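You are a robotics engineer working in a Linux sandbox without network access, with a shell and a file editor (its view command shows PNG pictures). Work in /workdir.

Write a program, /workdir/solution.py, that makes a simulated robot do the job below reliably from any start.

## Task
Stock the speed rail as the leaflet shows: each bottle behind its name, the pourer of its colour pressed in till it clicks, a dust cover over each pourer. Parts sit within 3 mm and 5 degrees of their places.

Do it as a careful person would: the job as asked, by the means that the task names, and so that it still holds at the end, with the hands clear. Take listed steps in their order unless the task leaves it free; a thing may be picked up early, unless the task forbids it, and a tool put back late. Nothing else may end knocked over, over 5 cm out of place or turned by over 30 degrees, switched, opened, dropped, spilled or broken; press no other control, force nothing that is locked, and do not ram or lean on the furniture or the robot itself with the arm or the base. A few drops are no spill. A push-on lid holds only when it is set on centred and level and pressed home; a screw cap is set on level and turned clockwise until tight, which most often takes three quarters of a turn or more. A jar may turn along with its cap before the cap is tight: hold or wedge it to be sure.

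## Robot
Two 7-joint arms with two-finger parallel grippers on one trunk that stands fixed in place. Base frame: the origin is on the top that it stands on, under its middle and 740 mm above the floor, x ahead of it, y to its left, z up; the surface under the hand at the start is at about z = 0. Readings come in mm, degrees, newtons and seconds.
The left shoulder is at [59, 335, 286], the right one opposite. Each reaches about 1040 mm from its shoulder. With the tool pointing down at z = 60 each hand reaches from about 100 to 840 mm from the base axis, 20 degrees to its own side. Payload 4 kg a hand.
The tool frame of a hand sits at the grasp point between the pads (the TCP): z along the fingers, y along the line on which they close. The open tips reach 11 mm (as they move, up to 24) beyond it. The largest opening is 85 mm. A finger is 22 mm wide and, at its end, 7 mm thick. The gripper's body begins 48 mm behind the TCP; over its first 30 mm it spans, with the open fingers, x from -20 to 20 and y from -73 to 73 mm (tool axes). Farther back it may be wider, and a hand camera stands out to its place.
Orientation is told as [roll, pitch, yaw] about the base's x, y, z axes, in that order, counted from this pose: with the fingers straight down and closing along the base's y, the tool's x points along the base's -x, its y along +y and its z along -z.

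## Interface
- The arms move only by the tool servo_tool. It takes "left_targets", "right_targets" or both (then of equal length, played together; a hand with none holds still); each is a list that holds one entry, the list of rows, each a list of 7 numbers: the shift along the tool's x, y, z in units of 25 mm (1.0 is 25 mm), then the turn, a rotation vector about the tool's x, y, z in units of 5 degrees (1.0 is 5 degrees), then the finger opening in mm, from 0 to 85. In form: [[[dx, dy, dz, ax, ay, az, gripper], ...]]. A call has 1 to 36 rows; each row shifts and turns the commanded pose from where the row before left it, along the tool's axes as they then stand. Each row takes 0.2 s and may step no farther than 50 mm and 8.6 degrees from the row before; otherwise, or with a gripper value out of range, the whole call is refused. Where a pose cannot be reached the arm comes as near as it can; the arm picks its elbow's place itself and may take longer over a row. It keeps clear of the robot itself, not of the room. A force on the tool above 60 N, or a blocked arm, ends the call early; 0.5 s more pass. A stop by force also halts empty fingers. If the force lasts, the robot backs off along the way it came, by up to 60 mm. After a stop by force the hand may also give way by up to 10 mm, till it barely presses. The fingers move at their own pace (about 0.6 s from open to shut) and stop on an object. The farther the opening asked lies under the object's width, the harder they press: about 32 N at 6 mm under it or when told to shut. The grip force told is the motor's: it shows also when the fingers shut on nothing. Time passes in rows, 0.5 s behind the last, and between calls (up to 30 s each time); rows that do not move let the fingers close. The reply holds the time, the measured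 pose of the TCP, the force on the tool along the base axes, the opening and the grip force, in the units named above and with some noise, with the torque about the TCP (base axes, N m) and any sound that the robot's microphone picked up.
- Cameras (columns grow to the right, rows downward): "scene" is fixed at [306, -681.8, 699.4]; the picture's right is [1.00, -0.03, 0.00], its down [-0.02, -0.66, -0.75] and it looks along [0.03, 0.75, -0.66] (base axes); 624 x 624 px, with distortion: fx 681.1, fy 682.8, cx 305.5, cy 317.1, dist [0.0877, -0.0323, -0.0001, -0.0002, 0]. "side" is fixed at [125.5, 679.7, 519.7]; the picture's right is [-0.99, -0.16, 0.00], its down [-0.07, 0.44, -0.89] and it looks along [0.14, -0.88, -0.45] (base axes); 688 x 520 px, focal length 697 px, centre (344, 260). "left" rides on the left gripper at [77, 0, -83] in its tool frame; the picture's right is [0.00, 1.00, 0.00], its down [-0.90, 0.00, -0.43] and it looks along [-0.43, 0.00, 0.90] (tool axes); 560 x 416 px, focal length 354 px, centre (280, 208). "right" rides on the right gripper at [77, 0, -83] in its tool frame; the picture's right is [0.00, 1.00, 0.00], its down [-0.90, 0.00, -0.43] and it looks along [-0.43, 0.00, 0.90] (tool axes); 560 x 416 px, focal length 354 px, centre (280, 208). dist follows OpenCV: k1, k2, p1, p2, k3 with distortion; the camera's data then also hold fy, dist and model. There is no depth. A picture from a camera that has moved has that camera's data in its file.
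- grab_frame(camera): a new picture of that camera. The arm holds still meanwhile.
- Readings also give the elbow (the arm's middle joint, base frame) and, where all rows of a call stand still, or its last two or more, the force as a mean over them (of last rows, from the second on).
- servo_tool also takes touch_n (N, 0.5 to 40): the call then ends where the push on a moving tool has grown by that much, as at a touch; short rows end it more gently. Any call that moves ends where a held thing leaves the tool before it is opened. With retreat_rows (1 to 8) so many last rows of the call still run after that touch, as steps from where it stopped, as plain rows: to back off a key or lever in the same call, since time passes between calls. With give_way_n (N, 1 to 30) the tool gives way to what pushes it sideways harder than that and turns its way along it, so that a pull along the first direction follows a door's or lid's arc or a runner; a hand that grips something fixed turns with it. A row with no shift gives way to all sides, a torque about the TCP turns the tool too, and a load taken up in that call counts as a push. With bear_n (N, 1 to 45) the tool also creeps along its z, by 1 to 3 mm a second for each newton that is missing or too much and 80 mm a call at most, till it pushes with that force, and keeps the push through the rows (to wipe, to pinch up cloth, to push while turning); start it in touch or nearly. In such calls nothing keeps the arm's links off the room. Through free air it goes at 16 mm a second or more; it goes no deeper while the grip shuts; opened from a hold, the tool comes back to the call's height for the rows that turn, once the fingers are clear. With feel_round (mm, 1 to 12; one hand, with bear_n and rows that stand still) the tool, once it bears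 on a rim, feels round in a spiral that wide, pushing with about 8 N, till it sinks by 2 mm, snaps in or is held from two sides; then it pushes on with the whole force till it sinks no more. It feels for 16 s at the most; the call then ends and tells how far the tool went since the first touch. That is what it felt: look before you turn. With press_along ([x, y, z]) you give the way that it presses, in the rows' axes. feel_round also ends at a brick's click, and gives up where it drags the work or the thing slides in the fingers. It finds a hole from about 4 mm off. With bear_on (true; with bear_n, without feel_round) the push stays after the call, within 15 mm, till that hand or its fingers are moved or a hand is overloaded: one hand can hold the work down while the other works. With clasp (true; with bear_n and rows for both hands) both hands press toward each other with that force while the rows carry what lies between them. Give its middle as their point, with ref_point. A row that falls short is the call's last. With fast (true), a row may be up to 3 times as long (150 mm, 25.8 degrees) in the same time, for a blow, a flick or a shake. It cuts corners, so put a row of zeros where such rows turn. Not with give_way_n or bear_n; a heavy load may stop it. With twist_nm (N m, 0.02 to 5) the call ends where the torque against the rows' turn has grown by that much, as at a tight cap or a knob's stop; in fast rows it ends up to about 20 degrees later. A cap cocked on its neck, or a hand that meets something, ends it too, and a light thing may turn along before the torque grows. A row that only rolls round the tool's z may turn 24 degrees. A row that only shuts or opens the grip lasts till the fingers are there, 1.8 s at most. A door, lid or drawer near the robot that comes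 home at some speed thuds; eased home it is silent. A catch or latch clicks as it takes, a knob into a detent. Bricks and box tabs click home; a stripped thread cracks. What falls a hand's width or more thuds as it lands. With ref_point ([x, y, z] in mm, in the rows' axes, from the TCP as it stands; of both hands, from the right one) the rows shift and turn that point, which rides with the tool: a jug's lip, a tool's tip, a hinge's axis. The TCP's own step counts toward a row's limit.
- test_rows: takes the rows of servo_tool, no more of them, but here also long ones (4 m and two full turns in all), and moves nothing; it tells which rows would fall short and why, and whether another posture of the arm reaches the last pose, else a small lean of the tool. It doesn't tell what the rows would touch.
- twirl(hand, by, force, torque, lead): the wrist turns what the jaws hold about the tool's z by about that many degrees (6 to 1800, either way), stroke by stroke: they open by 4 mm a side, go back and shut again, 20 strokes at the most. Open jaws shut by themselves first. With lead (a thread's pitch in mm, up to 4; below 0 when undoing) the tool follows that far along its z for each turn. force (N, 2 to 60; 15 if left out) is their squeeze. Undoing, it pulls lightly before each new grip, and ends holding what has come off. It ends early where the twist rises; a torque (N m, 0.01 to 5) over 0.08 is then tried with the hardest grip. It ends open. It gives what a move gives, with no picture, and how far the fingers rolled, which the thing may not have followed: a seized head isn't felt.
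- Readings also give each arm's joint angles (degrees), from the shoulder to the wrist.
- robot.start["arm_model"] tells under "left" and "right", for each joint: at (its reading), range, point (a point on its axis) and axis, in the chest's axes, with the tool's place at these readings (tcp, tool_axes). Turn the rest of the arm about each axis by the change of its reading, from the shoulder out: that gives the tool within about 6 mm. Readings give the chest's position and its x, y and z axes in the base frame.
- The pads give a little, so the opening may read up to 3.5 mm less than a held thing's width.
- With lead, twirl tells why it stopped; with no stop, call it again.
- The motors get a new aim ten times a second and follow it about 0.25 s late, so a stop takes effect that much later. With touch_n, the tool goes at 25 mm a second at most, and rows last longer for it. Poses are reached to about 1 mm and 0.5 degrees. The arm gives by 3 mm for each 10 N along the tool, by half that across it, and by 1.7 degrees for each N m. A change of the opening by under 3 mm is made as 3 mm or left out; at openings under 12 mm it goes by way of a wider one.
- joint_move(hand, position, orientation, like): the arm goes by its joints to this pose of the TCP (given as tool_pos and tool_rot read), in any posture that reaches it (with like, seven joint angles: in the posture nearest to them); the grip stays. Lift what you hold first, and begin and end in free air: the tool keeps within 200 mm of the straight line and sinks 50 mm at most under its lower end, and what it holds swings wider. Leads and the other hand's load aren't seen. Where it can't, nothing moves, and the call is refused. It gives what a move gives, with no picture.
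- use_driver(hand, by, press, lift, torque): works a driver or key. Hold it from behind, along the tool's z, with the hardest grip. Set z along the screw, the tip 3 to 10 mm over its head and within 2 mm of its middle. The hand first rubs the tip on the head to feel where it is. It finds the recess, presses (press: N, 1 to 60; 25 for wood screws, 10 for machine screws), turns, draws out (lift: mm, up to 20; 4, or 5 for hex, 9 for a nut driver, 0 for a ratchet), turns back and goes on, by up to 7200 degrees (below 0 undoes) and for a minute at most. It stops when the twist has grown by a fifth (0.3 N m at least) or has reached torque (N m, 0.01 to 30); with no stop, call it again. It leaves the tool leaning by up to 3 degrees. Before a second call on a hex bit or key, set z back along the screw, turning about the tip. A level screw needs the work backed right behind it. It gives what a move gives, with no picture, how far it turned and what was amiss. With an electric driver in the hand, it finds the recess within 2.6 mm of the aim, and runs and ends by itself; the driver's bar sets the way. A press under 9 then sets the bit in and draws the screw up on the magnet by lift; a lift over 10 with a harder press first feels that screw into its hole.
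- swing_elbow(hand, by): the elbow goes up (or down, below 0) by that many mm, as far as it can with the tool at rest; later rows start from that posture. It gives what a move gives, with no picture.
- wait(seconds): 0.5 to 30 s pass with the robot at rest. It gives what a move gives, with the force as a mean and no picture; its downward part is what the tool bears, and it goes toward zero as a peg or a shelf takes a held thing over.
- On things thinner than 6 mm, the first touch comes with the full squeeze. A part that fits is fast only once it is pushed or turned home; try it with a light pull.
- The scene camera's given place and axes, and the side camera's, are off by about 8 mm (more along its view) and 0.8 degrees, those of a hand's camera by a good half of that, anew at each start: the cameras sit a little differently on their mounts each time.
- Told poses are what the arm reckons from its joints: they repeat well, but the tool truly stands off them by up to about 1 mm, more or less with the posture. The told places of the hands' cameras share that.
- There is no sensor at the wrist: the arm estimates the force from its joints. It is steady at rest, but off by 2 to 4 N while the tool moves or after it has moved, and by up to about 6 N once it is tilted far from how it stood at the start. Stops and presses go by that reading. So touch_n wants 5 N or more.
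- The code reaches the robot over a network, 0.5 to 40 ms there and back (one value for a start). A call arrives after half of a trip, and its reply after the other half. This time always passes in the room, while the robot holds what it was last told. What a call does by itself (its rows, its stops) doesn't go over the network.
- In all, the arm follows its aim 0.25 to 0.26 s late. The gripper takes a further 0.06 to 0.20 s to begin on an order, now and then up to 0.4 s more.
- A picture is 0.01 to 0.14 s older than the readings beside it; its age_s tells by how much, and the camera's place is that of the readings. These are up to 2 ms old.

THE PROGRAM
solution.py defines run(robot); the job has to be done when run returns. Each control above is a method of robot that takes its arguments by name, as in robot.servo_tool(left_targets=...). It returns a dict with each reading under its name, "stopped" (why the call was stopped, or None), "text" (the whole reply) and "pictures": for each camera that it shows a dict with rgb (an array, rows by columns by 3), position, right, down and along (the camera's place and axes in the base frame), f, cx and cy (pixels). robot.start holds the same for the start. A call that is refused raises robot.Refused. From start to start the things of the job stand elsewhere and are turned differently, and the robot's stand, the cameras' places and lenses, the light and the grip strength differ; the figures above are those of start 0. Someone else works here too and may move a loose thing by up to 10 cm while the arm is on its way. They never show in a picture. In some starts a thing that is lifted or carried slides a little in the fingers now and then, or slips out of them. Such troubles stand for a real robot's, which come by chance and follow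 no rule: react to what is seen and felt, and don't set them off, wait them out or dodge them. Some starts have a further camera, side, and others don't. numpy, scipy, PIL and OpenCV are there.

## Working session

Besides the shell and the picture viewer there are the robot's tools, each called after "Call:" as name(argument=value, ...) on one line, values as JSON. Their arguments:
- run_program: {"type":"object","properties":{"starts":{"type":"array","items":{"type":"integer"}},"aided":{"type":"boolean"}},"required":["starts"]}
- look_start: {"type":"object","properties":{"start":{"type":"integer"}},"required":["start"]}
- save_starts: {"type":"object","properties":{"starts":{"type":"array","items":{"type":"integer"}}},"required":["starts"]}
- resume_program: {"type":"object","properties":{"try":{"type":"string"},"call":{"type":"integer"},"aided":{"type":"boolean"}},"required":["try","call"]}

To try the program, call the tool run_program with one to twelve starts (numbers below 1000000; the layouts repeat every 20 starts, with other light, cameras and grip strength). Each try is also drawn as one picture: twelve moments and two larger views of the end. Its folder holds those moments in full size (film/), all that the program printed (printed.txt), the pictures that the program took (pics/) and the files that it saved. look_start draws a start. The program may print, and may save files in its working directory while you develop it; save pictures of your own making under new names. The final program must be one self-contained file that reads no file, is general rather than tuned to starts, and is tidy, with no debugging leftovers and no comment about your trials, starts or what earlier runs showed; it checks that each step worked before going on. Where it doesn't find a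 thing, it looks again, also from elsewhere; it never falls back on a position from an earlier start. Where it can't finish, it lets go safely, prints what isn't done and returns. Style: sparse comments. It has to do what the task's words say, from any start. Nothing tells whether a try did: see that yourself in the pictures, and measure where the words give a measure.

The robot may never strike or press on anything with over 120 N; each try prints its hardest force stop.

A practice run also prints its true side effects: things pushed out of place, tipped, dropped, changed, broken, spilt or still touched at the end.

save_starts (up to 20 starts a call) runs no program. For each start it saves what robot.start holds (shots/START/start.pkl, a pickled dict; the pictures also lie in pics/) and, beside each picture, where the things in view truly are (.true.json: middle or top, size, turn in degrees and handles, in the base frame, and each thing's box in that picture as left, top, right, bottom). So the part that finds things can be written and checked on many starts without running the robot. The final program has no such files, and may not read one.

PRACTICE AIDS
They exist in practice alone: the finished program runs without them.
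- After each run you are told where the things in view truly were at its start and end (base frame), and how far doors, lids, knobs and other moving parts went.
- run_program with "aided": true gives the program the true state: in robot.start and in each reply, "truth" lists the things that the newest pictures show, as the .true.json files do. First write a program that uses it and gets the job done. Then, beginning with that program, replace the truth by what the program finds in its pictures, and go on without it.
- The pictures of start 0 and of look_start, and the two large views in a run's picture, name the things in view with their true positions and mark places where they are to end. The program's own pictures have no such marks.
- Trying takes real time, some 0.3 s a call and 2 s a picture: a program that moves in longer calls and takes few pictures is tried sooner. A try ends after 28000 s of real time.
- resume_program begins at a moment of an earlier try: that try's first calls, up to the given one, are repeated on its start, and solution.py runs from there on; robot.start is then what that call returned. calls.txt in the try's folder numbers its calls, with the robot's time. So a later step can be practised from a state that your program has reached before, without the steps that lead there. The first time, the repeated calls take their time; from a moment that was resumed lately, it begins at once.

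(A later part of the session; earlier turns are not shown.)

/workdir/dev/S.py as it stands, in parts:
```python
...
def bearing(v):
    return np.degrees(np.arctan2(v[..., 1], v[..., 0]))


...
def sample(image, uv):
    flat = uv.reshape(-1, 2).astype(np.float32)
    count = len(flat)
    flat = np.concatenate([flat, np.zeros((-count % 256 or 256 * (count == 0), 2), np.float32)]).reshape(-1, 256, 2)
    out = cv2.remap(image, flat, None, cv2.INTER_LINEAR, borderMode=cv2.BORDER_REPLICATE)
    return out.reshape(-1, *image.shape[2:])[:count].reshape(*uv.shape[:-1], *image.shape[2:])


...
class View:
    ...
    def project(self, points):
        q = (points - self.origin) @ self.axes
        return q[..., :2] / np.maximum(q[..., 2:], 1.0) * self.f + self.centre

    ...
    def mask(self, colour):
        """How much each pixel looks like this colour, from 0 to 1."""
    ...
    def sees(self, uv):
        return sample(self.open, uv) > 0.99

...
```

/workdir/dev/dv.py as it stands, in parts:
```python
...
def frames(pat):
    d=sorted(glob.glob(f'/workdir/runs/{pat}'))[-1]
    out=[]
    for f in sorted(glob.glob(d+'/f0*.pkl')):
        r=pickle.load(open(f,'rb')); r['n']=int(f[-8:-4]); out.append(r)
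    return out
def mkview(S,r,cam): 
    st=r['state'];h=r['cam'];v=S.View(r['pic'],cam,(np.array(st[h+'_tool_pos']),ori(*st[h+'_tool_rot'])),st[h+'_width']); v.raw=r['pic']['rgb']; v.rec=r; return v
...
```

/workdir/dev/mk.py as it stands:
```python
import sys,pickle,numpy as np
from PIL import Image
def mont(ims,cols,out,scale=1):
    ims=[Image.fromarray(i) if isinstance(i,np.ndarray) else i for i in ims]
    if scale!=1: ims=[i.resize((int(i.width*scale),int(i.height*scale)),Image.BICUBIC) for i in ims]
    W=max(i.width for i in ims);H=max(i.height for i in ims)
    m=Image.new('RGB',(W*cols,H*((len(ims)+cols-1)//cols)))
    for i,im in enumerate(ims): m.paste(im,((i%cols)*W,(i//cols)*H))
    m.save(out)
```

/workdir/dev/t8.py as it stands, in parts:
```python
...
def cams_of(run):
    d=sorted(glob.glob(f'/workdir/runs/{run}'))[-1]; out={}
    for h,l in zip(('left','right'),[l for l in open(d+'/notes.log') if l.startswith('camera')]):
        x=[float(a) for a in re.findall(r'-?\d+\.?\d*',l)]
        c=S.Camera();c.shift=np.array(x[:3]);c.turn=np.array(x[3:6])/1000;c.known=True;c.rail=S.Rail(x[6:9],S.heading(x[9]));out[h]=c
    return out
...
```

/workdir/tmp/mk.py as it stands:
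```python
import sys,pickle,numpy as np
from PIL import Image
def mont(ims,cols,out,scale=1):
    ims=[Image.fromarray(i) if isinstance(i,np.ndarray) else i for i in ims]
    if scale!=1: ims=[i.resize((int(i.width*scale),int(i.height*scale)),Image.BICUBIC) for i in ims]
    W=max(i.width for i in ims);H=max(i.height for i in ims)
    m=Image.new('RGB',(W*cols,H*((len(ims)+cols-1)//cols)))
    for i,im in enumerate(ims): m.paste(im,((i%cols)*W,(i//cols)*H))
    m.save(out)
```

```bash
cd /workdir/dev; cat m2.py
```

```text
def note(*words):
    print(*[np.round(w, 2).tolist() if isinstance(w, (np.ndarray, np.floating, float)) else w for w in words], file=open('notes.log', 'a'))


# ---------------------------------------------------------------- arms

UPPER_ARM, FOREARM, WRIST_TO_TCP = 420.8, 314.3, 309.5


def orientation(angles):
    """The tool's axes at [roll, pitch, yaw]. A pitch above 0 leans the wrist toward the yaw's heading."""
    turn = Rotation.from_euler('xyz', np.reshape(angles, (-1, 3)), degrees=True).as_matrix()
    return turn.reshape(*np.shape(angles), 3) * [-1, 1, -1]


def hand_spheres(opening):
    """The hand as spheres (x, y, z, radius) in the tool's frame."""
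    y, z = opening / 2, tip_reach(opening)
    finger = [(x, y + 4, z - dz, 5) for x in (-6, 6) for dz in (5, 14, 24)]
    finger += [(0, y + 11, z - 22, 9), (0, y + 13, z - 42, 14), (0, y / 2 + 30, -42, 18), (0, 50, -65, 22), (0, 18, -68, 22)]
    body = [(0, 0, -z, 46) for z in (105, 140, 175, 215, 260, 310)]
    body += [(84, 0, -95, 29), (55, 0, -110, 18), (45, 25, -170, 30), (45, -25, -170, 30), (-52, 0, -115, 30)]
    return np.array([(x, side * y, z, r) for x, y, z, r in finger for side in (-1, 1)] + body, float)


class Trouble(Exception):
    """A step did not work."""


class Arm:
    """A hand, steered by position and [roll, pitch, yaw]; yaw counts whole turns as the wrist does."""

    def __init__(self, robot, side):
        self.robot, self.side, self.sign = robot, side, 1 if side == 'left' else -1
        model = robot.start['arm_model'][side]
        self.shoulder = np.array([*model['point'][0][:2], model['point'][1][2]]) + robot.start['chest position']
        self.rest = np.array([250.0, 500.0 * self.sign, 380.0]), np.array([0.0, 0.0, 90.0 * self.sign])
        self.camera, self.reply, self.grip, self.heard = Camera(), robot.start, 85.0, ''
        self.angles = self.reading('tool_rot')
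        self.rail = self.load = None

    def reading(self, name):
        return np.array(self.reply[f'{self.side}_{name}'], float)

    @property
    def position(self):
        return self.reading('tool_pos')

    @property
    def axes(self):
        return orientation(self.reading('tool_rot'))

    @property
    def width(self):
        return float(self.reading('width'))

    @property
    def resting(self):
        return np.linalg.norm(self.position - self.rest[0]) < 20

    @property
    def held(self):
        return Part(self.load.shape, self.load.colour, self.position + self.axes @ self.load.foot, self.axes @ self.load.axis)

    def hold(self, part):
        self.load = Part(part.shape, part.colour, (part.foot - self.position) @ self.axes, part.axis @ self.axes)

    def pose_over(self, seat, yaw):
        """The pose that holds the load upright with its foot at the seat."""
        angles = np.array([0, -np.degrees(np.arctan2(-self.load.axis[0], -self.load.axis[2])), yaw])
        return seat - orientation(angles) @ self.load.foot, angles

    def take_in(self, reply, angles):
        self.reply = reply
        self.angles = angles + wrap(self.reading('tool_rot') - angles)
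        self.heard += str(reply.get('heard', ''))
        if self.load and (self.width < 3 or 'left the tool' in (reply['stopped'] or '')):
            self.load = None
            raise Trouble('it slipped out of the fingers')
        return reply['stopped'] or next((key for key in reply if 'out of reach' in key), None)

    def servo(self, rows, angles, **options):
        reply = self.robot.servo_tool(**{self.side + '_targets': [np.array(rows, float).tolist()]}, **options)
        return self.take_in(reply, angles)

    def go(self, *poses, step=40.0, **options):
        """Moves through the poses, each (position, angles or None); returns why it stopped short, or None."""
        rows, passed, p, a = [], [], self.position, self.angles
        for q, b in poses:
            q, b = np.array(q, float), np.array(a if b is None else b, float)
            n = int(max(1, np.ceil(np.linalg.norm(q - p) / step), np.ceil(abs(b - a).sum() / 8)))
            for i in range(n):
                passed.append(a + (b - a) * (i + 1) / n)
                now = orientation(a + (b - a) * i / n)
                turn = Rotation.from_matrix(now.T @ orientation(passed[-1])).as_rotvec(degrees=True)
                rows.append([*(now.T @ (q - p) / n / 25), *(turn / 5), self.grip])
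            p, a = q, b
        rows.append([0] * 6 + [self.grip])
        for k in range(0, len(rows), 36):
            stopped = self.servo(rows[k:k + 36], passed[min(k + 18, len(passed) - 1)], **options)
            if stopped:
                return stopped

    def move(self, *poses, **options):
        stopped = self.go(*poses, **options)
        if stopped:
            raise Trouble(f'the {self.side} hand was stopped ({stopped})')

    def rise(self, by):
        self.move((self.position + UP * by, None))

    def fingers(self, opening):
        self.grip, self.load = opening, None
        self.servo([[0] * 6 + [opening]], self.angles)

    def release(self):
        """Backs off till the hand barely presses down, and opens the fingers."""
        for _ in range(3):
            push = self.reading('wrist_force')[2]
            if push > 6:
                self.go((self.position + UP * (push - 2) / 2.5, None))
        self.fingers(min(self.width + 21, 85))

    def look(self):
        picture = self.robot.grab_frame(camera=self.side)['pictures'][self.side]
        return View(picture, self.camera, (self.position, self.axes), self.width)

    def posture(self, positions, angles):
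        """Joint angles for these poses with the elbow straight above the line from shoulder to wrist."""
        x, y, z = np.moveaxis(orientation(angles), -1, 0)
        reach = positions - WRIST_TO_TCP * z - self.shoulder
        d, way = np.linalg.norm(reach, axis=-1), bearing(reach)
        arccos = lambda c: np.arccos(np.clip(c, -1, 1))
        lean = arccos(reach[..., 2] / d) - arccos((UPPER_ARM ** 2 + d * d - FOREARM ** 2) / (2 * UPPER_ARM * d))
        bend = arccos((d * d - UPPER_ARM ** 2 - FOREARM ** 2) / (2 * UPPER_ARM * FOREARM))
        forearm = np.sin(lean + bend)[..., None] * heading(way) + np.cos(lean + bend)[..., None] * UP
        hinge, level = unit(np.cross(forearm, z)), heading(way + 90)
        twist = np.arctan2(dot(np.cross(level, hinge), forearm), dot(level, hinge))
        rough = self.sign * (angles[..., 2] - way)
        spin = 180 - rough - wrap(-self.sign * np.degrees(np.arctan2(dot(hinge, x), dot(hinge, y))) - rough)
        middle = np.degrees([lean, 0 * d, bend, self.sign * twist, arccos(dot(forearm, z))])
        return np.stack([-self.sign * way, *middle, spin], -1)

    def strain(self, positions, angles):
        """How near these poses bring the joints to their ends; infinite where they are out of reach."""
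        joints = self.posture(positions, angles)
        slack = np.minimum(joints - [-110, -60, -90, 20, -150, 12, -145], [110, 100, 90, 141, 150, 113, 169] - joints)
        return np.where(slack.min(-1) < 0, np.inf, np.maximum([0, 0, 0, 25, 30, 12, 12] - slack, 0).sum(-1) / 3)

    def lift_elbow(self):
        plain = self.shoulder[2] + UPPER_ARM * np.cos(np.radians(self.posture(self.position, self.angles)[1]))
        sag = plain - self.reading('elbow')[2]
        if sag > 70:
            note('elbow', sag)
            self.take_in(self.robot.swing_elbow(hand=self.side, by=float(sag - 15)), self.angles)

    def unwind(self):
        """Goes to its rest in the plain posture, whatever posture it is in."""
        self.go((np.r_[self.position[:2], max(self.position[2], 380)], None))
        position, angles = self.rest
        self.take_in(self.robot.joint_move(hand=self.side, position=position.tolist(), orientation=angles.tolist(),
                                           like=self.posture(position, angles).tolist()), angles)


# ---------------------------------------------------------------- the bar

BLOCK_SIZE = (264.0, 66.0, 30.0)
COUNTER = (40, 640, -560, 560)


def cylinder_distance(points, foot, axis, low, high, radius):
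    d = points - foot
    z = d @ axis
    r = np.sqrt(np.maximum(dot(d, d) - z * z, 0)) - radius
    h = np.maximum(low - z, z - high)
    return np.hypot(np.maximum(r, 0), np.maximum(h, 0)) + np.minimum(np.maximum(r, h), 0)


def box_distance(points, middle, axis, size):
    q = abs((points - middle) @ np.array([axis, np.cross(UP, axis), UP]).T) - np.array(size) / 2
    return np.linalg.norm(np.maximum(q, 0), axis=-1) + np.minimum(q.max(-1), 0)


def placed(spheres, positions, angles):
    """The middles of spheres that ride on the tool, at each of the poses."""
    return positions[..., None, :] + spheres[:, :3] @ np.swapaxes(orientation(angles), -1, -2)


def around(point, reach):
    return point[0] - reach, point[0] + reach, point[1] - reach, point[1] + reach


class Bar:
    """What is known of the counter, and how the hands get about over it. Parts are kept by (shape, colour or number)."""

    def __init__(self, robot):
        self.arms = [Arm(robot, 'left'), Arm(robot, 'right')]
        self.parts, self.views = {}, []
        self.names = self.rail = self.block = self.leaflet = None

    def others(self, *keys):
        return [part for key, part in self.parts.items() if key not in keys]

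    def clearance(self, p, skip=None):
        """How far the points are from everything that is known to stand about."""
        gaps = [p[..., 2], cylinder_distance(p, np.zeros(3), UP, 0, 135, 75),
                cylinder_distance(p, np.array([10.0, 0, 0]), unit(np.array([-0.3, 0, 1])), 0, 900, 25)]
        gaps += [cylinder_distance(p, arm.shoulder, UP, *piece) for arm in self.arms for piece in ((-290, -100, 48), (-100, 60, 58))]
        if self.rail:
            gaps.append(box_distance(p, self.rail.foot - UP * RAIL_TOP / 2, self.rail.axis, (*RAIL_SIZE, RAIL_TOP)))
        if self.block:
            gaps.append(box_distance(p, *self.block, BLOCK_SIZE))
        if self.leaflet:
            d = p - self.leaflet[0]
            behind = d @ self.rail.back
            gaps += [np.maximum(0.5 * d[..., 2] - 0.87 * behind, abs(d @ self.rail.axis) - self.leaflet[1]), 190 - behind]
        gaps += [cylinder_distance(p, part.foot, part.axis, *piece) for part in self.others(skip) for piece in part.shape.hull]
        return np.min(gaps, 0)

    def emptiness(self, points):
        return np.max([view.emptiness(points) for view in self.views], 0)

    def route(self, arm, start, end, spheres, skip=None, floor=0.0):
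        """Poses that lead up, over everything on the straight line and down, or None."""
        count = 3 + int(max(np.linalg.norm(end[0] - start[0]) / 15, abs(end[1] - start[1]).max() / 6))
        share = np.linspace(0, 1, count)[:, None]
        line, turns = (a + share * (b - a) for a, b in zip(start, end))
        line[:, 2] = np.maximum(line[:, 2], floor)
        points, lift, pending = placed(spheres, line, turns), np.zeros(count), np.ones(count, bool)
        while pending.any():
            gap = (self.clearance(points[pending] + lift[pending, None, None] * UP, skip) - spheres[:, 3]).min(-1)
            pending[pending] = gap < 12
            lift += 5 * pending
            if lift.max() > 330:
                return None
        heights = np.where(lift > 0, ndimage.maximum_filter1d(line[:, 2] + lift, 3), line[:, 2])
        corners = [0]
        while corners[-1] < count - 1:
            i = corners[-1]
            corners.append(count - 1 - np.argmax(((heights[i + 1:] - heights[i]) / np.arange(1, count - i)).round(6)[::-1]))
        line[:, 2] = np.interp(np.arange(count), corners, heights[corners])
        if np.isfinite(arm.strain(line, turns)[1:]).all() and abs(np.diff(arm.posture(line, turns), axis=0)).max() < 35:
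            return [(line[i], turns[i]) for i in corners] + [end]

    def travel(self, arm, position, angles, skip=None, floor=0.0):
        for other in self.arms:
            if other is not arm and not other.resting:
                self.park(other)
        spheres = np.vstack([hand_spheres(max(arm.width, arm.grip))] + ([arm.load.spheres()] if arm.load else []))
        start, end = (arm.position, arm.angles), (np.array(position, float), np.array(angles, float))
        poses = self.route(arm, start, end, spheres, skip, floor)
        if not poses:
            via = np.array([380.0, 130.0 * arm.sign, 340.0]), np.array([0, 0, np.clip(arm.sign * end[1][2], 45, 200) * arm.sign])
            legs = self.route(arm, start, via, spheres, skip, floor), self.route(arm, via, end, spheres, skip, floor)
            if not all(legs):
                raise Trouble(f'the {arm.side} hand has no free way')
            poses = legs[0] + legs[1]
        arm.move(*poses, step=30.0 if arm.load else 45.0)
        arm.lift_elbow()

    def park(self, arm):
        if np.linalg.norm(arm.position - arm.rest[0]) > 20:
            start, end = (arm.position, arm.angles), arm.rest
            poses = self.route(arm, start, end, hand_spheres(arm.width), floor=300)
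            if not poses or arm.go(*poses, step=45.0):
                arm.unwind()

    def look_from(self, arm, position, angles, floor=0.0):
        arm.grip = 85.0
        self.travel(arm, position, angles, floor=floor)
        self.views.append(arm.look())
        return self.views[-1]

    def survey(self, arm):
        """Finds the rail, calibrates the hand's camera on it, and finds the parts in sight."""
        s, views = arm.sign, []
        for k, (x, y, yaw) in enumerate(((300, 0, 90), (400, 120, 180), (400, -120, 180), (330, 250, 180), (300, 100, 45))):
            views.append(self.look_from(arm, [x, y * s, 400], [0, 0, yaw * s], 380))
            rail = find_rail(views) if k else None
            if rail and rail.quality > 0.25:
                break
        else:
            raise Trouble('the rail was not found')
        note('rough rail', rail.quality)
        for offset, yaw in (([0, 40 * s, 0], 180), ([0, -30 * s, 0], 90), ([-85, 0, 0], 0)):
            views.append(self.look_from(arm, rail.foot + offset + UP * 180, [0, 0, yaw * s]))
        calibrate_roughly(arm.camera, views, [Part(WELL, 'steel', rail.well(i)) for i in range(4)])
        rail, = calibrate(arm.camera, views, [refine(search(rail, views, level_grid(12, 1, 0.5, 3)), views, LEVEL)])
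        found = []
        for model, count in [(Part(shape, colour, UP * z), 1) for shape, z in ((BOTTLE, 0), (POURER, BLOCK_SIZE[2])) for colour in HUES] + [(Part(COVER, 'black', UP * 0), 4)]:
            found += [part for part in find_like(model, views, COUNTER, count)[:count] if part.quality > 0.55]
        arm.rail, *fitted = calibrate(arm.camera, views, [rail, *found])
        note('camera', arm.camera.shift.round(1), (arm.camera.turn * 1000).round(1), 'rail', arm.rail.foot.round(1), bearing(arm.rail.axis), len(found))
        for part, rough in zip(fitted, found):
            part.quality = rough.quality
            covers = [key for key in self.parts if key[0] is COVER]
< truncated lines 299-357 >
...tre):
        """The part's likeliest pose in these views, standing or fallen, or None."""
        shape, colour = key[0], key[1] if key[0] is not COVER else 'black'
        others, area = self.others(key), around(centre, 250)
        found = find_like(Part(shape, colour, UP * (BLOCK_SIZE[2] if shape is POURER else 0)), views, area, 2, others)[:1]
        if not found or found[0].quality < 0.7:
            found += find_fallen(shape, colour, views, area, others)[:1]
        best = max(found, key=lambda p: p.quality, default=None)
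        note('spot', *[x for p in found for x in (p.middle.round(1), round(p.tilt), round(bearing(p.axis)), p.quality)])
        return best if best and best.quality > 0.5 else None

    def hunt(self, key, centres):
        """Looks for a part about these places, and then all over the counter."""
        self.parts.pop(key, None)
        centres = [*centres, *(np.array([x, y, 0.0]) for y in (0, -260, 260) for x in (450, 220))]
        for _ in range(len(centres) + 3):
            centre = centres.pop(0)
            views = self.look_round(centre)
            part = self.spot(key, views, centre) if views else None
            if part and np.linalg.norm((part.middle - centre)[:2]) < 110:
                self.parts[key] = part
                return views
            centres = [part.middle] * bool(part) + centres
            if not centres:
                break
        raise Trouble('it was not found')


# ---------------------------------------------------------------- the job

NOUNS = {BOTTLE: 'bottle', POURER: 'pourer', COVER: 'dust cover'}
SEAT_HEIGHT = {BOTTLE: WELL_FLOOR, POURER: WELL_FLOOR + 150, COVER: WELL_FLOOR + 153}
HOVER = {BOTTLE: 62.0, POURER: 48.0, COVER: 76.0}


def grip_on(part):
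    """Where along its axis a part is gripped, and its width there."""
    if part.shape is BOTTLE:
        return (70.0, 54.0) if part.fallen else (135.0, 27.0)
    return (15.3, 27.7) if part.shape is POURER else (46.0, 35.2)


def grasp_point(part, angles):
    """The TCP's place for gripping the part at each of these angles, with the pads' corners off the counter."""
    height, width = grip_on(part)
    x, _, z = np.moveaxis(orientation(angles), -1, 0)
    corner = lambda way: 11 * (abs(x @ way) + abs(z @ way))
    contact = part.foot + (height + (corner(part.axis) - 11) * (part.shape is POURER))[..., None] * part.axis
    contact[..., 2] = np.maximum(contact[..., 2], corner(UP) + 3)
    return contact - (tip_reach(width) - 11) * z


class Job(Bar):
    def __init__(self, robot):
        super().__init__(robot)
        self.origin = None

    def awkwardness(self, arm, key, positions, angles, opening, leaning):
        """What speaks against these poses of the hand: the joints' ends, things close by, unseen corners."""
        cost = arm.strain(positions, angles) + arm.strain(positions + UP * 70, angles)
        usable, spheres = np.isfinite(cost), hand_spheres(opening)
        if usable.any():
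            points, radii, finger = placed(spheres, positions[usable], angles[usable]), spheres[:, 3], spheres[:, 2] > -12
            gaps = self.clearance(points, key) - radii
            cost[usable] += np.where(gaps.min(-1) < 0, np.inf, np.maximum(np.where(finger, 3 * (4 - gaps), 30 - gaps), 0).max(-1))
            if leaning:
                low = ~finger & (points[..., 2] - radii < 175)
                cost[usable] += (low * np.maximum(np.minimum(radii, 20) - self.emptiness(points), 0)).sum(-1) / 8
        return cost

    def plan(self, key, seats, turn):
        """Chooses a hand, its angles for taking the part, and the seat and yaw for setting it down upright."""
        part, options = self.parts[key], []
        opening = grip_on(part)[1] + 22
        leans = (0, -15, 15, -28, 28) if not part.fallen else (-45, 45, -60, 60, -75, 75) + (-30, 30) * (part.shape is not BOTTLE)
        for lean, arm in itertools.product(leans, self.arms):
            if options and not part.fallen and min(options)[0] < abs(lean):
                break
            yaws = np.arange(-120, 391, 15.0) * arm.sign + (bearing(part.axis) % 15 if part.tilt > 6 else 0)
            takes = np.c_[0 * yaws, lean + np.degrees(np.arctan2(heading(yaws) @ part.axis, part.axis[2])), yaws]
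            takes = takes[(abs(heading(yaws + 90) @ part.axis) < 0.12) & (abs(takes[:, 1]) < 80)]
            if not len(takes):
                continue
            grasps = grasp_point(part, takes)
            first = self.awkwardness(arm, key, grasps, takes, opening, lean) + 3 * arm.resting
            first += np.minimum(abs(takes - arm.angles).max(1), 8) / 3 + abs(takes[:, 2] - arm.angles[2]) / 60
            if not np.isfinite(first).any():
                continue
            k = first.argmin()
            load = Part(part.shape, part.colour, (part.foot - grasps[k]) @ orientation(takes[k]), part.axis @ orientation(takes[k]))
            puts = np.tile(np.c_[0 * yaws, 0 * yaws + lean, yaws + (turn or 0)], (len(seats), 1))
            feet = np.repeat(seats, len(yaws), 0)
            ends = feet - orientation(puts) @ load.foot
            last = self.awkwardness(arm, key, ends, puts, opening, lean) + np.linalg.norm(feet - part.foot, axis=1) / 50
            change = puts[:, 2] - takes[:, 2:]
            cost = first[:, None] + last + abs(change) / 50 + (0 if turn is None else 60 * (abs(wrap(change - turn)) > 1))
            cost += abs(takes[:, 1:2]) / 6 if part.fallen else abs(lean)
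            for i, j in zip(*np.unravel_index(np.argsort(cost, None)[:12], cost.shape)):
                options.append((cost[i, j], len(options), arm, load, (grasps[i], takes[i]), (ends[j] + UP * HOVER[part.shape], puts[j]), feet[j]))
        for cost, _, arm, load, start, end, seat in sorted(options)[:40]:
            if cost < np.inf and self.route(arm, start, end, np.vstack([hand_spheres(opening - 22), load.spheres()]), key, start[0][2] + 30):
                note('plan', cost, arm.side, start[1], end[1])
                return arm, start[1], seat, end[1][2]
        raise Trouble('no hand has room to take it')

    def approach(self, key, seats):
        """Brings a hand over the part and keeps after it till a picture shows it there; returns the plan."""
        watching = turn = None
        for _ in range(9):
            arm, take, seat, yaw = self.plan(key, seats(), turn)
            part = self.parts[key]
            grasp = grasp_point(part, take)
            if arm is watching and np.linalg.norm((arm.position - grasp)[:2]) < 8 and abs(arm.angles - take).max() < 6:
                return arm, take, seat, yaw
            arm.grip = grip_on(part)[1] + 22
            self.travel(arm, np.r_[grasp[:2], part.spheres()[:, 2].max() + 48], take, floor=200)
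            view = arm.look()
            watching = arm if self.locate(key, view) else None
            if not watching:
                self.hunt(key, [part.middle])
                turn = None
            elif part.shape is POURER and not part.fallen:
                turn = wrap(bearing(arm.rail.axis) - spout_direction(self.parts[key], view, np.arange(0, 360, 5.0)))
        raise Trouble('it does not stay in place')

    def grip(self, arm, key, angles):
        part = self.parts[key]
        grasp = grasp_point(part, angles)
        arm.move((np.r_[grasp[:2], arm.position[2] - 12], angles))
        if arm.go((grasp, None), step=10, touch_n=8) and arm.position[2] > grasp[2] + 3:
            raise Trouble('the fingers met something')
        seen = adjust(part, [arm.look()], self.others(key), 6)
        note('before', seen.foot - part.foot, seen.quality)
        if seen.quality < 0.35:
            raise Trouble('it is no longer between the fingers')
        if np.linalg.norm(grasp_point(seen, angles) - arm.position) > 1.8:
            arm.move((grasp_point(seen, angles), None))
        arm.fingers(0)
        if abs(arm.width - grip_on(part)[1]) > 3:
            raise Trouble('the fingers did not get it')
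        arm.hold(seen)
        arm.load.foot[1] = arm.load.axis[1] = 0
        self.origin = seen.foot, angles[2], part.fallen

    def sight(self, arm, key, seat, below):
        """Looks at the part in the hand and at what it goes onto; returns the picture and the seat."""
        view, before = arm.look(), arm.held
        held = fit_in_hand(before, view)
        note('in hand', arm.width, (held.foot - before.foot) @ arm.axes, held.tilt, held.quality)
        if held.quality < 0.35:
            raise Trouble('it has shifted in the fingers')
        arm.hold(held)
        self.parts[key] = held
        if below:
            base = adjust(self.parts[below], [view], self.others(below), 5)
            note('base', base.foot - self.parts[below].foot, base.quality)
            if base.quality > 0.4:
                self.parts[below] = base
            seat = np.r_[self.parts[below].foot[:2], seat[2]]
        return view, seat

    def set_in(self, arm, key, seat, yaw, below, aligned):
        """Carries the held part to its seat and lowers it till it stands there; returns the seat."""
        hover, misses = UP * HOVER[key[0]], 0
        nudges = [(0, 0), (0, 0), (2, 0), (-2, 0), (0, 2), (0, -2)]
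        self.travel(arm, *arm.pose_over(seat + hover, yaw), skip=key, floor=arm.position[2] + 30)
        for _ in range(len(nudges) + 3):
            view, seat = self.sight(arm, key, seat, below)
            if aligned:
                along = bearing(arm.rail.axis)
                yaw = arm.angles[2] + along - spout_direction(arm.held, view, along + np.arange(-15, 16, 5.0))
                note('spout', yaw - arm.angles[2])
            goal, angles = arm.pose_over(seat, yaw)
            if np.linalg.norm((goal - arm.position)[:2]) < 6 and abs(angles[1] - arm.angles[1]) < 4:
                goal += np.dot(nudges[misses], heading(yaw + np.array([0, 90])))
                arm.move((goal + hover - UP * 12, angles))
                touched = arm.go((goal - UP * 9, None), step=10, touch_n=7)
                note('touch', bool(touched), arm.position - goal)
                if touched and arm.position[2] < goal[2] + 10:
                    return seat
                misses += 1
                if misses == len(nudges):
                    break
            arm.move((np.r_[arm.position[:2], max(arm.position[2], (goal + hover)[2])], None), (goal + hover, angles))
        raise Trouble('it does not go in')

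    def press(self, arm):
        for force in (28, 38):
            if 'snap' not in arm.heard:
                arm.go((arm.position - UP * force * 0.8, None), step=2, touch_n=force)
        note('press', arm.heard)
        return 'snap' in arm.heard

    def free_spots(self, key):
        """Places on the bare counter with room to stand a bottle."""
        spots = np.array([(x, y, 0.0) for x in range(170, 480, 50) for y in range(-400, 401, 50)])
        room = np.minimum(self.clearance(spots + UP * 80, key), self.clearance(spots + UP * 45, key) + 35)
        bare = self.emptiness(spots)
        return spots[np.argsort(-np.minimum(room - 30, np.minimum(bare, 45)))[:24]]

    def put(self, key, index):
        """One try at bringing a part to its place, or a step nearer to it; tells whether it is home."""
        shape, colour = key[0], self.names[index]
        below = {POURER: (BOTTLE, colour), COVER: (POURER, colour)}.get(shape)
        home = lambda arm: np.r_[arm.rail.well(index)[:2], SEAT_HEIGHT[shape]]
        aside = lambda: shape is BOTTLE and self.parts[key].fallen
        arm, take, seat, yaw = self.approach(key, lambda: self.free_spots(key) if aside() else home(self.arms[0])[None])
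        final = not aside() and not (shape is POURER and self.parts[key].fallen)
        seat = seat if aside() else home(arm)
        self.grip(arm, key, take)
        arm.heard = ''
        seat = self.set_in(arm, key, seat, yaw, below, shape is POURER and final)
        clicked = shape is POURER and final and self.press(arm)
        arm.release()
        part = self.parts[key] = Part(shape, self.parts[key].colour, seat)
        arm.rise(max(50, seat[2] + shape.hull[-1][1] + 45 - arm.position[2]))
        seen = adjust(part, [arm.look()], self.others(key))
        note('placed', seen.foot - part.foot, seen.quality)
        if not clicked and (seen.quality < 0.4 or np.linalg.norm(seen.foot - part.foot) > 3.5):
            raise Trouble('it is not where it was put')
        if seen.quality > 0.4:
            self.parts[key] = seen
        return clicked if shape is POURER else final

    def let_go(self, arm):
        """Sets down what the hand holds, where it came from if it can, and draws the hand up."""
        if arm.load:
            foot, yaw, fallen = self.origin
            try:
                position, angles = arm.pose_over(foot, yaw)
                if not fallen:
                    self.travel(arm, position + UP * 45, angles, floor=arm.position[2] + 30)
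            except Trouble:
                pass
        if arm.load:
            arm.go((arm.position - UP * (arm.held.spheres()[:, 2].min() + 15), None), step=10, touch_n=7)
            arm.release()
        elif arm.grip < 10:
            arm.fingers(min(arm.width + 21, 85))
        if not arm.resting:
            arm.go((np.r_[arm.position[:2], max(arm.position[2], 280)], None))

    def stock(self, key, index):
        """Brings one part to its place, looking for it afresh after each mishap."""
        why, lost = 'it did not go home', []
        for _ in range(6):
            try:
                if lost:
                    self.hunt(key, lost)
                    lost = []
                if self.put(key, index):
                    return
            except Trouble as trouble:
                why = trouble
                note('trouble', trouble)
                if key not in self.parts:
                    break
                busy = [arm for arm in self.arms if not arm.resting]
                for arm in busy:
                    self.let_go(arm)
                lost = [arm.position for arm in busy] or [self.parts[key].middle]
        raise Trouble(why)

    def work(self):
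        self.explore()
        undone = []
        for shape in (BOTTLE, POURER, COVER):
            for index in (0, 2, 1, 3) if shape is BOTTLE else range(4):
                colour = self.names[index]
                if not any(colour in line for line in undone):
                    note('==', NOUNS[shape], colour)
                    try:
                        self.stock((shape, index if shape is COVER else colour), index)
                    except Trouble as trouble:
                        undone.append(f'the {colour} place from its {NOUNS[shape]} on: {trouble}')
        return undone


def run(robot):
    job = Job(robot)
    try:
        undone = job.work()
    except Trouble as trouble:
        undone = [f'the whole job: {trouble}']
    for arm in job.arms:
        job.park(arm)
    for line in undone:
        print('Not done:', line)
```

```bash
cd /workdir/dev; sed -n 355,388p v2.py; echo -------; sed -n 296,360p m2.py; echo ------; cat rec.py mk.sh nl.sh dv.py t16.py t8.py
```

```text
        fitted = model.moved(twist[:3], twist[3:], pivot)
    fitted.quality = good / max(count, 40)
    return fitted


def search(model, views, twists, others=(), pivot=None):
    """Moves the model by that one of the given small twists which best suits the views' edges."""
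    pivot = model.middle if pivot is None else pivot
    total = np.zeros(len(twists))
    for view in views:
        points, uv, across, slope = model_edges(view, model, others)
        if len(uv):
            offsets = twists @ jacobian(points, slope, pivot).T
            reach = min(np.ceil(abs(offsets).max()) + 2, 90)
            strength = edge_profile(view, uv, across, reach)[1]
            strength = strength / (strength + 4)
            strength -= 0.7 * ndimage.uniform_filter1d(strength, 15, axis=1)
            k = np.clip(np.rint((offsets + reach) * 2).astype(int), 0, strength.shape[1] - 1)
            total += strength[np.arange(len(uv)), k].sum(1)
    best = twists[total.argmax()]
    return model.moved(best[:3], best[3:], pivot)


def grid(*spans):
    """All sums of multiples of the given twists; each span is (twist, count to either side)."""
    steps = np.array(list(itertools.product(*(range(-n, n + 1) for _, n in spans))), float)
    return steps @ np.array([twist for twist, _ in spans], float)


def level_grid(reach, step, turn=0.0, turns=0):
    n = int(round(reach / step))
    return grid(([step, 0, 0, 0, 0, 0], n), ([0, step, 0, 0, 0, 0], n), ([0, 0, 0, 0, 0, np.radians(turn)], turns))


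-------
        for part, rough in zip(fitted, found):
            part.quality = rough.quality
            covers = [key for key in self.parts if key[0] is COVER]
            same = [key for key in covers if np.linalg.norm(self.parts[key].foot - part.foot) < 25]
            key = (part.shape, part.colour) if part.shape is not COVER else same[0] if same else (COVER, len(covers))
            if key not in self.parts or part.quality > self.parts[key].quality:
                self.parts[key] = part
        self.rail = arm.rail
        self.names = self.names or read_names(arm.rail, views)

    def explore(self):
        for arm in self.arms:
            arm.unwind()
        for arm in self.arms:
            self.survey(arm)
        self.leaflet = find_leaflet(self.rail, self.views)
        covers = sorted((self.parts.pop(key) for key in list(self.parts) if key[0] is COVER), key=lambda p: -p.quality)[:4]
        self.parts.update({(COVER, i): cover for i, cover in enumerate(sorted(covers, key=lambda p: p.foot @ self.rail.axis))})
        for key in [*itertools.product((BOTTLE, POURER), HUES), *((COVER, i) for i in range(4))]:
            if key not in self.parts:
                self.hunt(key, [])
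        row = np.array([part.foot for part in self.others() if part.shape is POURER])
        self.block = row.mean(0) * [1, 1, 0.5], np.linalg.svd(row - row.mean(0))[2][0]
        for arm, pitch in itertools.product(self.arms, (-10, -20)):
            if not self.names:
                view = self.look_from(arm, self.rail.foot - 70 * self.rail.back + UP * 130, [0, pitch, 10 * arm.sign])
                self.names = read_names(arm.rail, [view])
        if not self.names:
            raise Trouble('the names on the rail could not be read')
        note(self.names, 'leaflet', *(self.leaflet or ()))

    def locate(self, key, view):
        """Finds the part again, close to where it was and at the same height and tilt; tells whether it did."""
        part, others = self.parts[key], self.others(key)
        found = [adjust(part, [view], others)]
        if found[0].quality < 0.5 or likeness(found[0], [view], others) < 0.1 and part.foot[2] < 100:
            found = [p for p in find_like(part, [view], around(part.foot, 130), 2, others) if p.quality > 0.5]
        note('locate', *([found[0].foot - part.foot, found[0].quality] if found else []))
        if found:
            self.parts[key] = found[0]
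        return bool(found)

    def look_round(self, centre):
        """Pictures of the counter about this point from three sides, all by one hand."""
        yaws = np.arange(-30, 320, 15.0)
        options = []
        for arm, height in itertools.product(self.arms, (290, 350)):
            angles = np.c_[0 * yaws, 0 * yaws, yaws * arm.sign]
            spheres = hand_spheres(85)
            for pull in (0, 0.15, 0.3, 0.5):
                position = np.r_[centre[:2] + pull * ([360, 130 * arm.sign] - centre[:2]), height]
                room = (self.clearance(placed(spheres, position, angles)) - spheres[:, 3]).min(-1)
                usable = angles[(arm.strain(position, angles) < 6) & (room > 15)]
                if len(usable) > 10:
                    options.append((100 * pull + height / 20 + 5 * arm.resting - len(usable) / 2, len(options), arm, position, usable))
        if not options:
            return []
        *_, arm, position, usable = min(options)
        stops = usable[[0, len(usable) // 2, -1]] if len(usable) < 18 else usable[len(usable) // 2 + np.array([-7, 0, 7])]
        return [self.look_from(arm, position, angles, 280) for angles in stops[::1 if abs(arm.angles[2]) < abs(stops[1, 2]) else -1]]

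    def spot(self, key, views, centre):
        """The part's likeliest pose in these views, standing or fallen, or None."""
        shape, colour = key[0], key[1] if key[0] is not COVER else 'black'
        others, area = self.others(key), around(centre, 250)
------

# ---- development recorder (not part of the final program)
import pickle as _pk
class _Rec:
    def __init__(s,robot):
        s._r=robot; s.start=robot.start; s.Refused=robot.Refused; s.n=0; s.state=robot.start; s.log=open('calls.log','w'); s.truth=robot.start.get('truth')
    def __getattr__(s,name):
        f=getattr(s._r,name)
        def call(**kw):
            r=f(**kw); s.n+=1
            if r.get('truth'): s.truth=r['truth']
            if name=='grab_frame':
                _pk.dump(dict(cam=kw['camera'],pic=r['pictures'][kw['camera']],truth=r.get('truth'),state={k:v for k,v in s.state.items() if k not in('pictures','truth','arm_model')}),open(f'f{s.n:04d}.pkl','wb'))
                s.log.write(f'{s.n} pic {kw["camera"]}\n')
            elif 't' in r:
                s.state=r; h='left' if 'left_targets' in kw or kw.get('hand')=='left' else 'right'
                ex={k:v for k,v in r.items() if not k.startswith(('left_','right_','chest','left joints','right joints','stopped','stops so')) and k not in('t','text','truth','pictures')}
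                s.log.write(f"{s.n} t={r['t']} {name[:5]} {h[0]} {r[h+'_tool_pos']} {r[h+'_tool_rot']} F{r[h+'_wrist_force']} w{r[h+'_width']}/{r[h+'_finger_force']} ez{r[h+'_elbow'][2]:.0f} j7 {r[h+'_joint angles'][6]:.0f} {(r['stopped'] or '')[:90]} {ex or ''}\n")
            else: s.log.write(f'{s.n} {name} {r["text"][:300]}\n')
            s.log.flush()
            return r
        return call
_run=run
def run(robot):
    _run(_Rec(robot))
cd /workdir/dev; cat v2.py m2.py > S.py; cat S.py rec.py > ../solution.py
cat /workdir/runs/$1/notes.log | sed 's/np.float64//g' | cut -c1-${3:-100} | awk '/^==/{printf "\n"}{printf "%s | ",$0}' | sed -n "${2:-1,99}p" ; echo
import pickle,glob,numpy as np,cv2,time,sys
from mk import *
np.set_printoptions(precision=2,suppress=True,linewidth=200)
def frames(pat):
    d=sorted(glob.glob(f'/workdir/runs/{pat}'))[-1]
    out=[]
    for f in sorted(glob.glob(d+'/f0*.pkl')):
        r=pickle.load(open(f,'rb')); r['n']=int(f[-8:-4]); out.append(r)
    return out
def mkview(S,r,cam): 
    st=r['state'];h=r['cam'];v=S.View(r['pic'],cam,(np.array(st[h+'_tool_pos']),ori(*st[h+'_tool_rot'])),st[h+'_width']); v.raw=r['pic']['rgb']; v.rec=r; return v
def draw(S,v,models,scale=2,others=()):
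    im=cv2.resize(v.raw,None,fx=scale,fy=scale,interpolation=cv2.INTER_CUBIC)
    cs,_=cv2.findContours((v.open<.5).astype(np.uint8),cv2.RETR_LIST,cv2.CHAIN_APPROX_SIMPLE)
    cv2.drawContours(im,[c*scale for c in cs],-1,(0,255,0),1)
    for m in models:
        if m is None: continue
        _,uv,_,_=S.model_edges(v,m,[o for o in others if o is not m])
        for u in (uv+.5)*scale-.5: cv2.circle(im,(int(round(u[0])),int(round(u[1]))),0 if scale<3 else 1,(0,255,255) if getattr(m,'colour','')else(255,0,0),-1)
    return im
def true_parts(S,T):
    out=[]
    for t in T:
        n=t['name']; c=n.split()[0]
        if t['tilt']>2: continue
        if 'bottle' in n: out.append(S.Part(S.BOTTLE,c,[*t['centre'][:2],t['foot_top_z'][0]]))
        elif n.endswith('pourer'): out.append(S.Part(S.POURER,c,[*t['centre'][:2],t['foot_top_z'][0]+22])); out[-1].yaw=t['yaw']
        elif 'cover' in n: out.append(S.Part(S.COVER,'black',[*t['centre'][:2],t['foot_top_z'][0]]))
    return out

from scipy.spatial.transform import Rotation as Rot
def ori(r=0,p=0,y=0): return Rot.from_euler('xyz',[r,p,y],degrees=True).as_matrix()@np.diag([-1.,1.,-1.])
def old(run,n):
    r=pickle.load(open(f'/workdir/runs/{run}/{n}.pkl','rb')); c=list(r['pictures'])[0]
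    return dict(cam=c,pic=r['pictures'][c],truth=r['truth'],state=r['state'],n=n)
from dv import *
import S,os,collections
from t8 import cams_of
# in-hand fit from wrong expectations; spout in hand; leaflet; names
rng=np.random.default_rng(0);E=collections.defaultdict(list);SP=[];t0=time.time()
for d in sorted(glob.glob('/workdir/runs/009*')+glob.glob('/workdir/runs/010*'))[int(sys.argv[1])::2]:
    run=os.path.basename(d);cams=cams_of(run);V=[]
    for r in frames(run):
        h=r['cam']
        if r['n']<27 and h!='scene' and r['state'][h+'_width']>80: V.append(mkview(S,r,cams[h]))
        if r['n']<26 or h=='scene' or r['state'][h+'_finger_force']<10 or r['state'][h+'_tool_pos'][2]<200:continue
        v=mkview(S,r,cams[h]);P=true_parts(S,r['truth'])
        st=sorted([p for p in P if np.linalg.norm((p.foot-v.tool[0])[:2])<8],key=lambda p:-p.foot[2])
        if not st or st[0].foot[2]<40:continue
        p=st[0];x,y,z=v.tool[1].T
        for mode in(0,1):
            g=p.moved(S.UP*rng.uniform(0,12)+x*rng.normal()*1.5,y*np.radians(rng.uniform(-1,1)*(5 if p.shape is S.BOTTLE else 15)),v.tool[0]+10*z) if mode else p
            q=S.fit_in_hand(g,v);lo=p.shape.low
            E[S.NOUNS[p.shape],mode].append([np.linalg.norm((q.at(lo)-p.at(lo))[:2]),q.foot[2]-p.foot[2],q.tilt,q.quality])
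            if p.shape is S.POURER and not mode: SP.append(S.spout_direction(q,v,p.yaw+3.3+np.arange(-15,16,5.))-p.yaw)
    L=S.find_leaflet(cams['right'].rail,V);T=[t for r in frames(run) for t in r['truth'] if t['name']=='leaflet']
    S.note=lambda *a:print(*a,end=' ')
    print(run,L[0].round(),L[1],T[0]['centre'] if T else '',[S.read_names(cams[h].rail,[v for v in V if v.camera is cams[h]]) is not None for h in cams])
for k in sorted(E):
    a=np.array(E[k]);print(k,len(a),'xy',np.sort(a[:,0])[-5:],np.median(a[:,0]).round(1),'z',np.sort(abs(a[:,1]))[-3:],'tilt',np.sort(a[:,2])[-4:],'q',np.sort(a[:,3])[:3],np.median(a[:,3]).round(2))
print(np.sort(SP).round(),time.time()-t0)
from dv import *
import S,re
def cams_of(run):
    d=sorted(glob.glob(f'/workdir/runs/{run}'))[-1]; out={}
    for h,l in zip(('left','right'),[l for l in open(d+'/notes.log') if l.startswith('camera')]):
        x=[float(a) for a in re.findall(r'-?\d+\.?\d*',l)]
        c=S.Camera();c.shift=np.array(x[:3]);c.turn=np.array(x[3:6])/1000;c.known=True;c.rail=S.Rail(x[6:9],S.heading(x[9]));out[h]=c
    return out
if __name__=='__main__':
  fr=frames(sys.argv[1]);cams=cams_of(sys.argv[1])
  for r in fr:
    v=mkview(S,r,cams[r['cam']])
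    if r['n'] not in map(int,sys.argv[2:]):continue
    for p in true_parts(S,r['truth']):
        if np.linalg.norm((p.foot-v.tool[0])[:2])<20:
            x,y,z=p.foot;t=time.time()
            f=S.find_upright(p.shape,p.colour,z,[v],(x-130,x+130,y-130,y+130),2)
            print(r['n'],p.colour,[((q.foot-p.foot)[:2].round(1).tolist(),round(float(q.quality),2)) for q in f[:3]],round(time.time()-t,2))
```

```bash
cd /workdir/dev; sed -n 318,356p v2.py; ls ../runs; cat t4.py
```

```text
def match_edges(view, model, others, reach):
    """For each model edge, how far off the picture's edge lies, and how much that counts."""
    points, uv, across, slope = model_edges(view, model, others)
    steps, strength = edge_profile(view, uv, across, reach)
    inner = strength[:, 1:-1]
    peaks = (inner >= strength[:, :-2]) & (inner > strength[:, 2:])
    rating = peaks * np.sqrt(inner) * np.exp(-0.5 * (steps[1:-1] / (0.7 * reach)) ** 2)
    rows, k = np.arange(len(uv)), rating.argmax(1) + 1
    a, b, c = strength[rows, k - 1], strength[rows, k], strength[rows, k + 1]
    offset = steps[k] + 0.25 * np.clip((a - c) / np.minimum(a - 2 * b + c, -1e-6), -1, 1)
    weight = np.clip((b - 0.8) / 3.0, 0, 1) * (rating.max(1) > 0)
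    return points, slope, offset, weight


def jacobian(points, slope, pivot):
    return np.hstack([slope, np.cross(points - pivot, slope)])


ON_TABLE = np.diag([30.0, 30, 0, 0, 0, 0])
LEVEL = np.diag([30.0, 30, 0, 0, 0, 0.3])
FREE = np.diag([30.0, 30, 30, 0.3, 0.3, 0.3])


def refine(model, views, freedom, others=(), pivot=None, reaches=(4, 3, 2, 2, 2)):
    """Fits the model to the views' edges. The columns of freedom are the likely shifts and turns about the pivot."""
    pivot = model.middle if pivot is None else pivot
    x, fitted = np.zeros(freedom.shape[1]), model
    for reach in reaches:
        lhs, rhs, good, count = np.eye(len(x)), -x, 0.0, 0
        for view in views:
            points, slope, offset, weight = match_edges(view, fitted, others, reach)
            rows = jacobian(points, slope, pivot) @ freedom
            good, count = good + (weight * (abs(offset) < 1)).sum(), count + len(offset)
            weight = weight / (1 + (offset / (0.3 * reach)) ** 2)
            lhs, rhs = lhs + rows.T @ (rows * weight[:, None]), rhs + rows.T @ (weight * offset)
        x = x + np.linalg.solve(lhs, rhs)
        twist = freedom @ x
        fitted = model.moved(twist[:3], twist[3:], pivot)
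    fitted.quality = good / max(count, 40)
002_start0
003_start0
004_start0
005_start21
005_start24
005_start36
005_start37
006_start0
007_start0
008_start0
009_start21
009_start22
009_start23
009_start24
009_start25
009_start26
010_start27
010_start28
010_start29
010_start30
010_start31
010_start32
010_start33
from dv import *
fr=frames(sys.argv[1]); a,b=int(sys.argv[2]),int(sys.argv[3])
ims=[]
for r in fr:
    if a<=r['n']<=b:
        im=r['pic']['rgb'].copy(); cv2.putText(im,f"{r['n']} {r['cam']}",(4,18),0,.6,(255,0,0),2); ims.append(im)
mont(ims,min(4,len(ims)),'/tmp/a.png',float(sys.argv[4]) if len(sys.argv)>4 else .75)
```

View /workdir/start0/pics/000_scene.png

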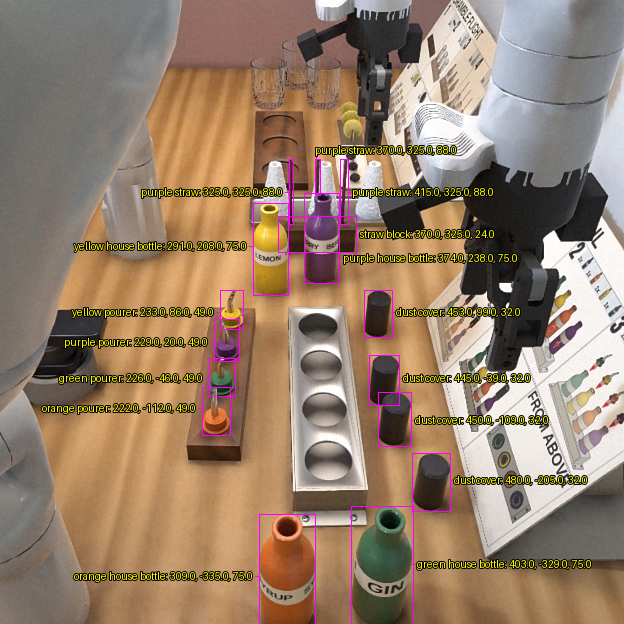

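```bash
cd /workdir/dev; cat > t17.py <<'EOF'
from dv import *
import S,os,collections
from t8 import cams_of
ims=[]
for d in sorted(glob.glob('/workdir/runs/009*')+glob.glob('/workdir/runs/010*'))[::2]:
    run=os.path.basename(d);cams=cams_of(run);V=[]
    fr=frames(run)
    for r in fr:
        h=r['cam']
        if r['n']<27 and h!='scene' and r['state'][h+'_width']>80: V.append(mkview(S,r,cams[h]))
    rail=cams['right'].rail
    along, behind = np.arange(-450, 451, 3.0), np.arange(50, 400, 3.0)
    plane = rail.foot * [1, 1, 0] + along[:, None, None] * rail.axis + behind[:, None] * rail.back
    seen=sum(v.sees(v.project(plane))*1. for v in V)
    wood=sum(v.sees(uv)*S.sample(v.mask('wood'),uv) for v in V for uv in [v.project(plane)])
    steel=sum(v.sees(uv)*S.sample(v.mask('steel'),uv) for v in V for uv in [v.project(plane)])
    rgb=sum(v.sees(uv)[...,None]*S.sample(v.rgb,uv) for v in V for uv in [v.project(plane)])/np.maximum(seen,1)[...,None]
    im=np.hstack([np.clip(rgb*255,0,255),np.stack([wood/np.maximum(seen,1),steel/np.maximum(seen,1),seen/8],-1)*255]).astype(np.uint8)
    ims.append(im)
    T=[t for r in fr for t in r['truth'] if t['name']=='leaflet']
    print(run,rail.foot,S.bearing(rail.axis),T[0] if T else '')
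mont(ims,4,'/tmp/a.png',1.3)
EOF
python t17.py
```

```text
009_start21 [310.  -58.6  44. ] -90.06 {'name': 'leaflet', 'centre': [582.0, -64.0, 133.0], 'size': [420.0, 193.0, 265.0], 'yaw': -88.0, 'tilt': 0, 'foot_top_z': [0.0, 265.0]}
009_start23 [360.2 -10.3  44. ] -90.36 {'name': 'leaflet', 'centre': [638.0, 12.0, 133.0], 'size': [420.0, 193.0, 265.0], 'yaw': -90.0, 'tilt': 0, 'foot_top_z': [0.0, 265.0]}
009_start25 [360.5  90.   44. ] -89.84 {'name': 'leaflet', 'centre': [648.0, 70.0, 133.0], 'size': [420.0, 193.0, 265.0], 'yaw': -89.0, 'tilt': 0, 'foot_top_z': [0.0, 265.0]}
010_start27 [360.3  -9.4  44. ] -89.95 {'name': 'leaflet', 'centre': [627.0, 1.0, 133.0], 'size': [420.0, 193.0, 265.0], 'yaw': -95.0, 'tilt': 0, 'foot_top_z': [0.0, 265.0]}
010_start29 [310.   90.4  44. ] -89.91 {'name': 'leaflet', 'centre': [594.0, 90.0, 133.0], 'size': [420.0, 193.0, 265.0], 'yaw': -90.0, 'tilt': 0, 'foot_top_z': [0.0, 265.0]}
010_start31 [360.5  39.8  44. ] -89.95 {'name': 'leaflet', 'centre': [650.0, 24.0, 133.0], 'size': [420.0, 193.0, 265.0], 'yaw': -90.0, 'tilt': 0, 'foot_top_z': [0.0, 265.0]}
010_start33 [360.9  -9.1  44. ] -90.07 {'name': 'leaflet', 'centre': [634.0, -29.0, 133.0], 'size': [420.0, 193.0, 265.0], 'yaw': -92.0, 'tilt': 0, 'foot_top_z': [0.0, 265.0]}
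```

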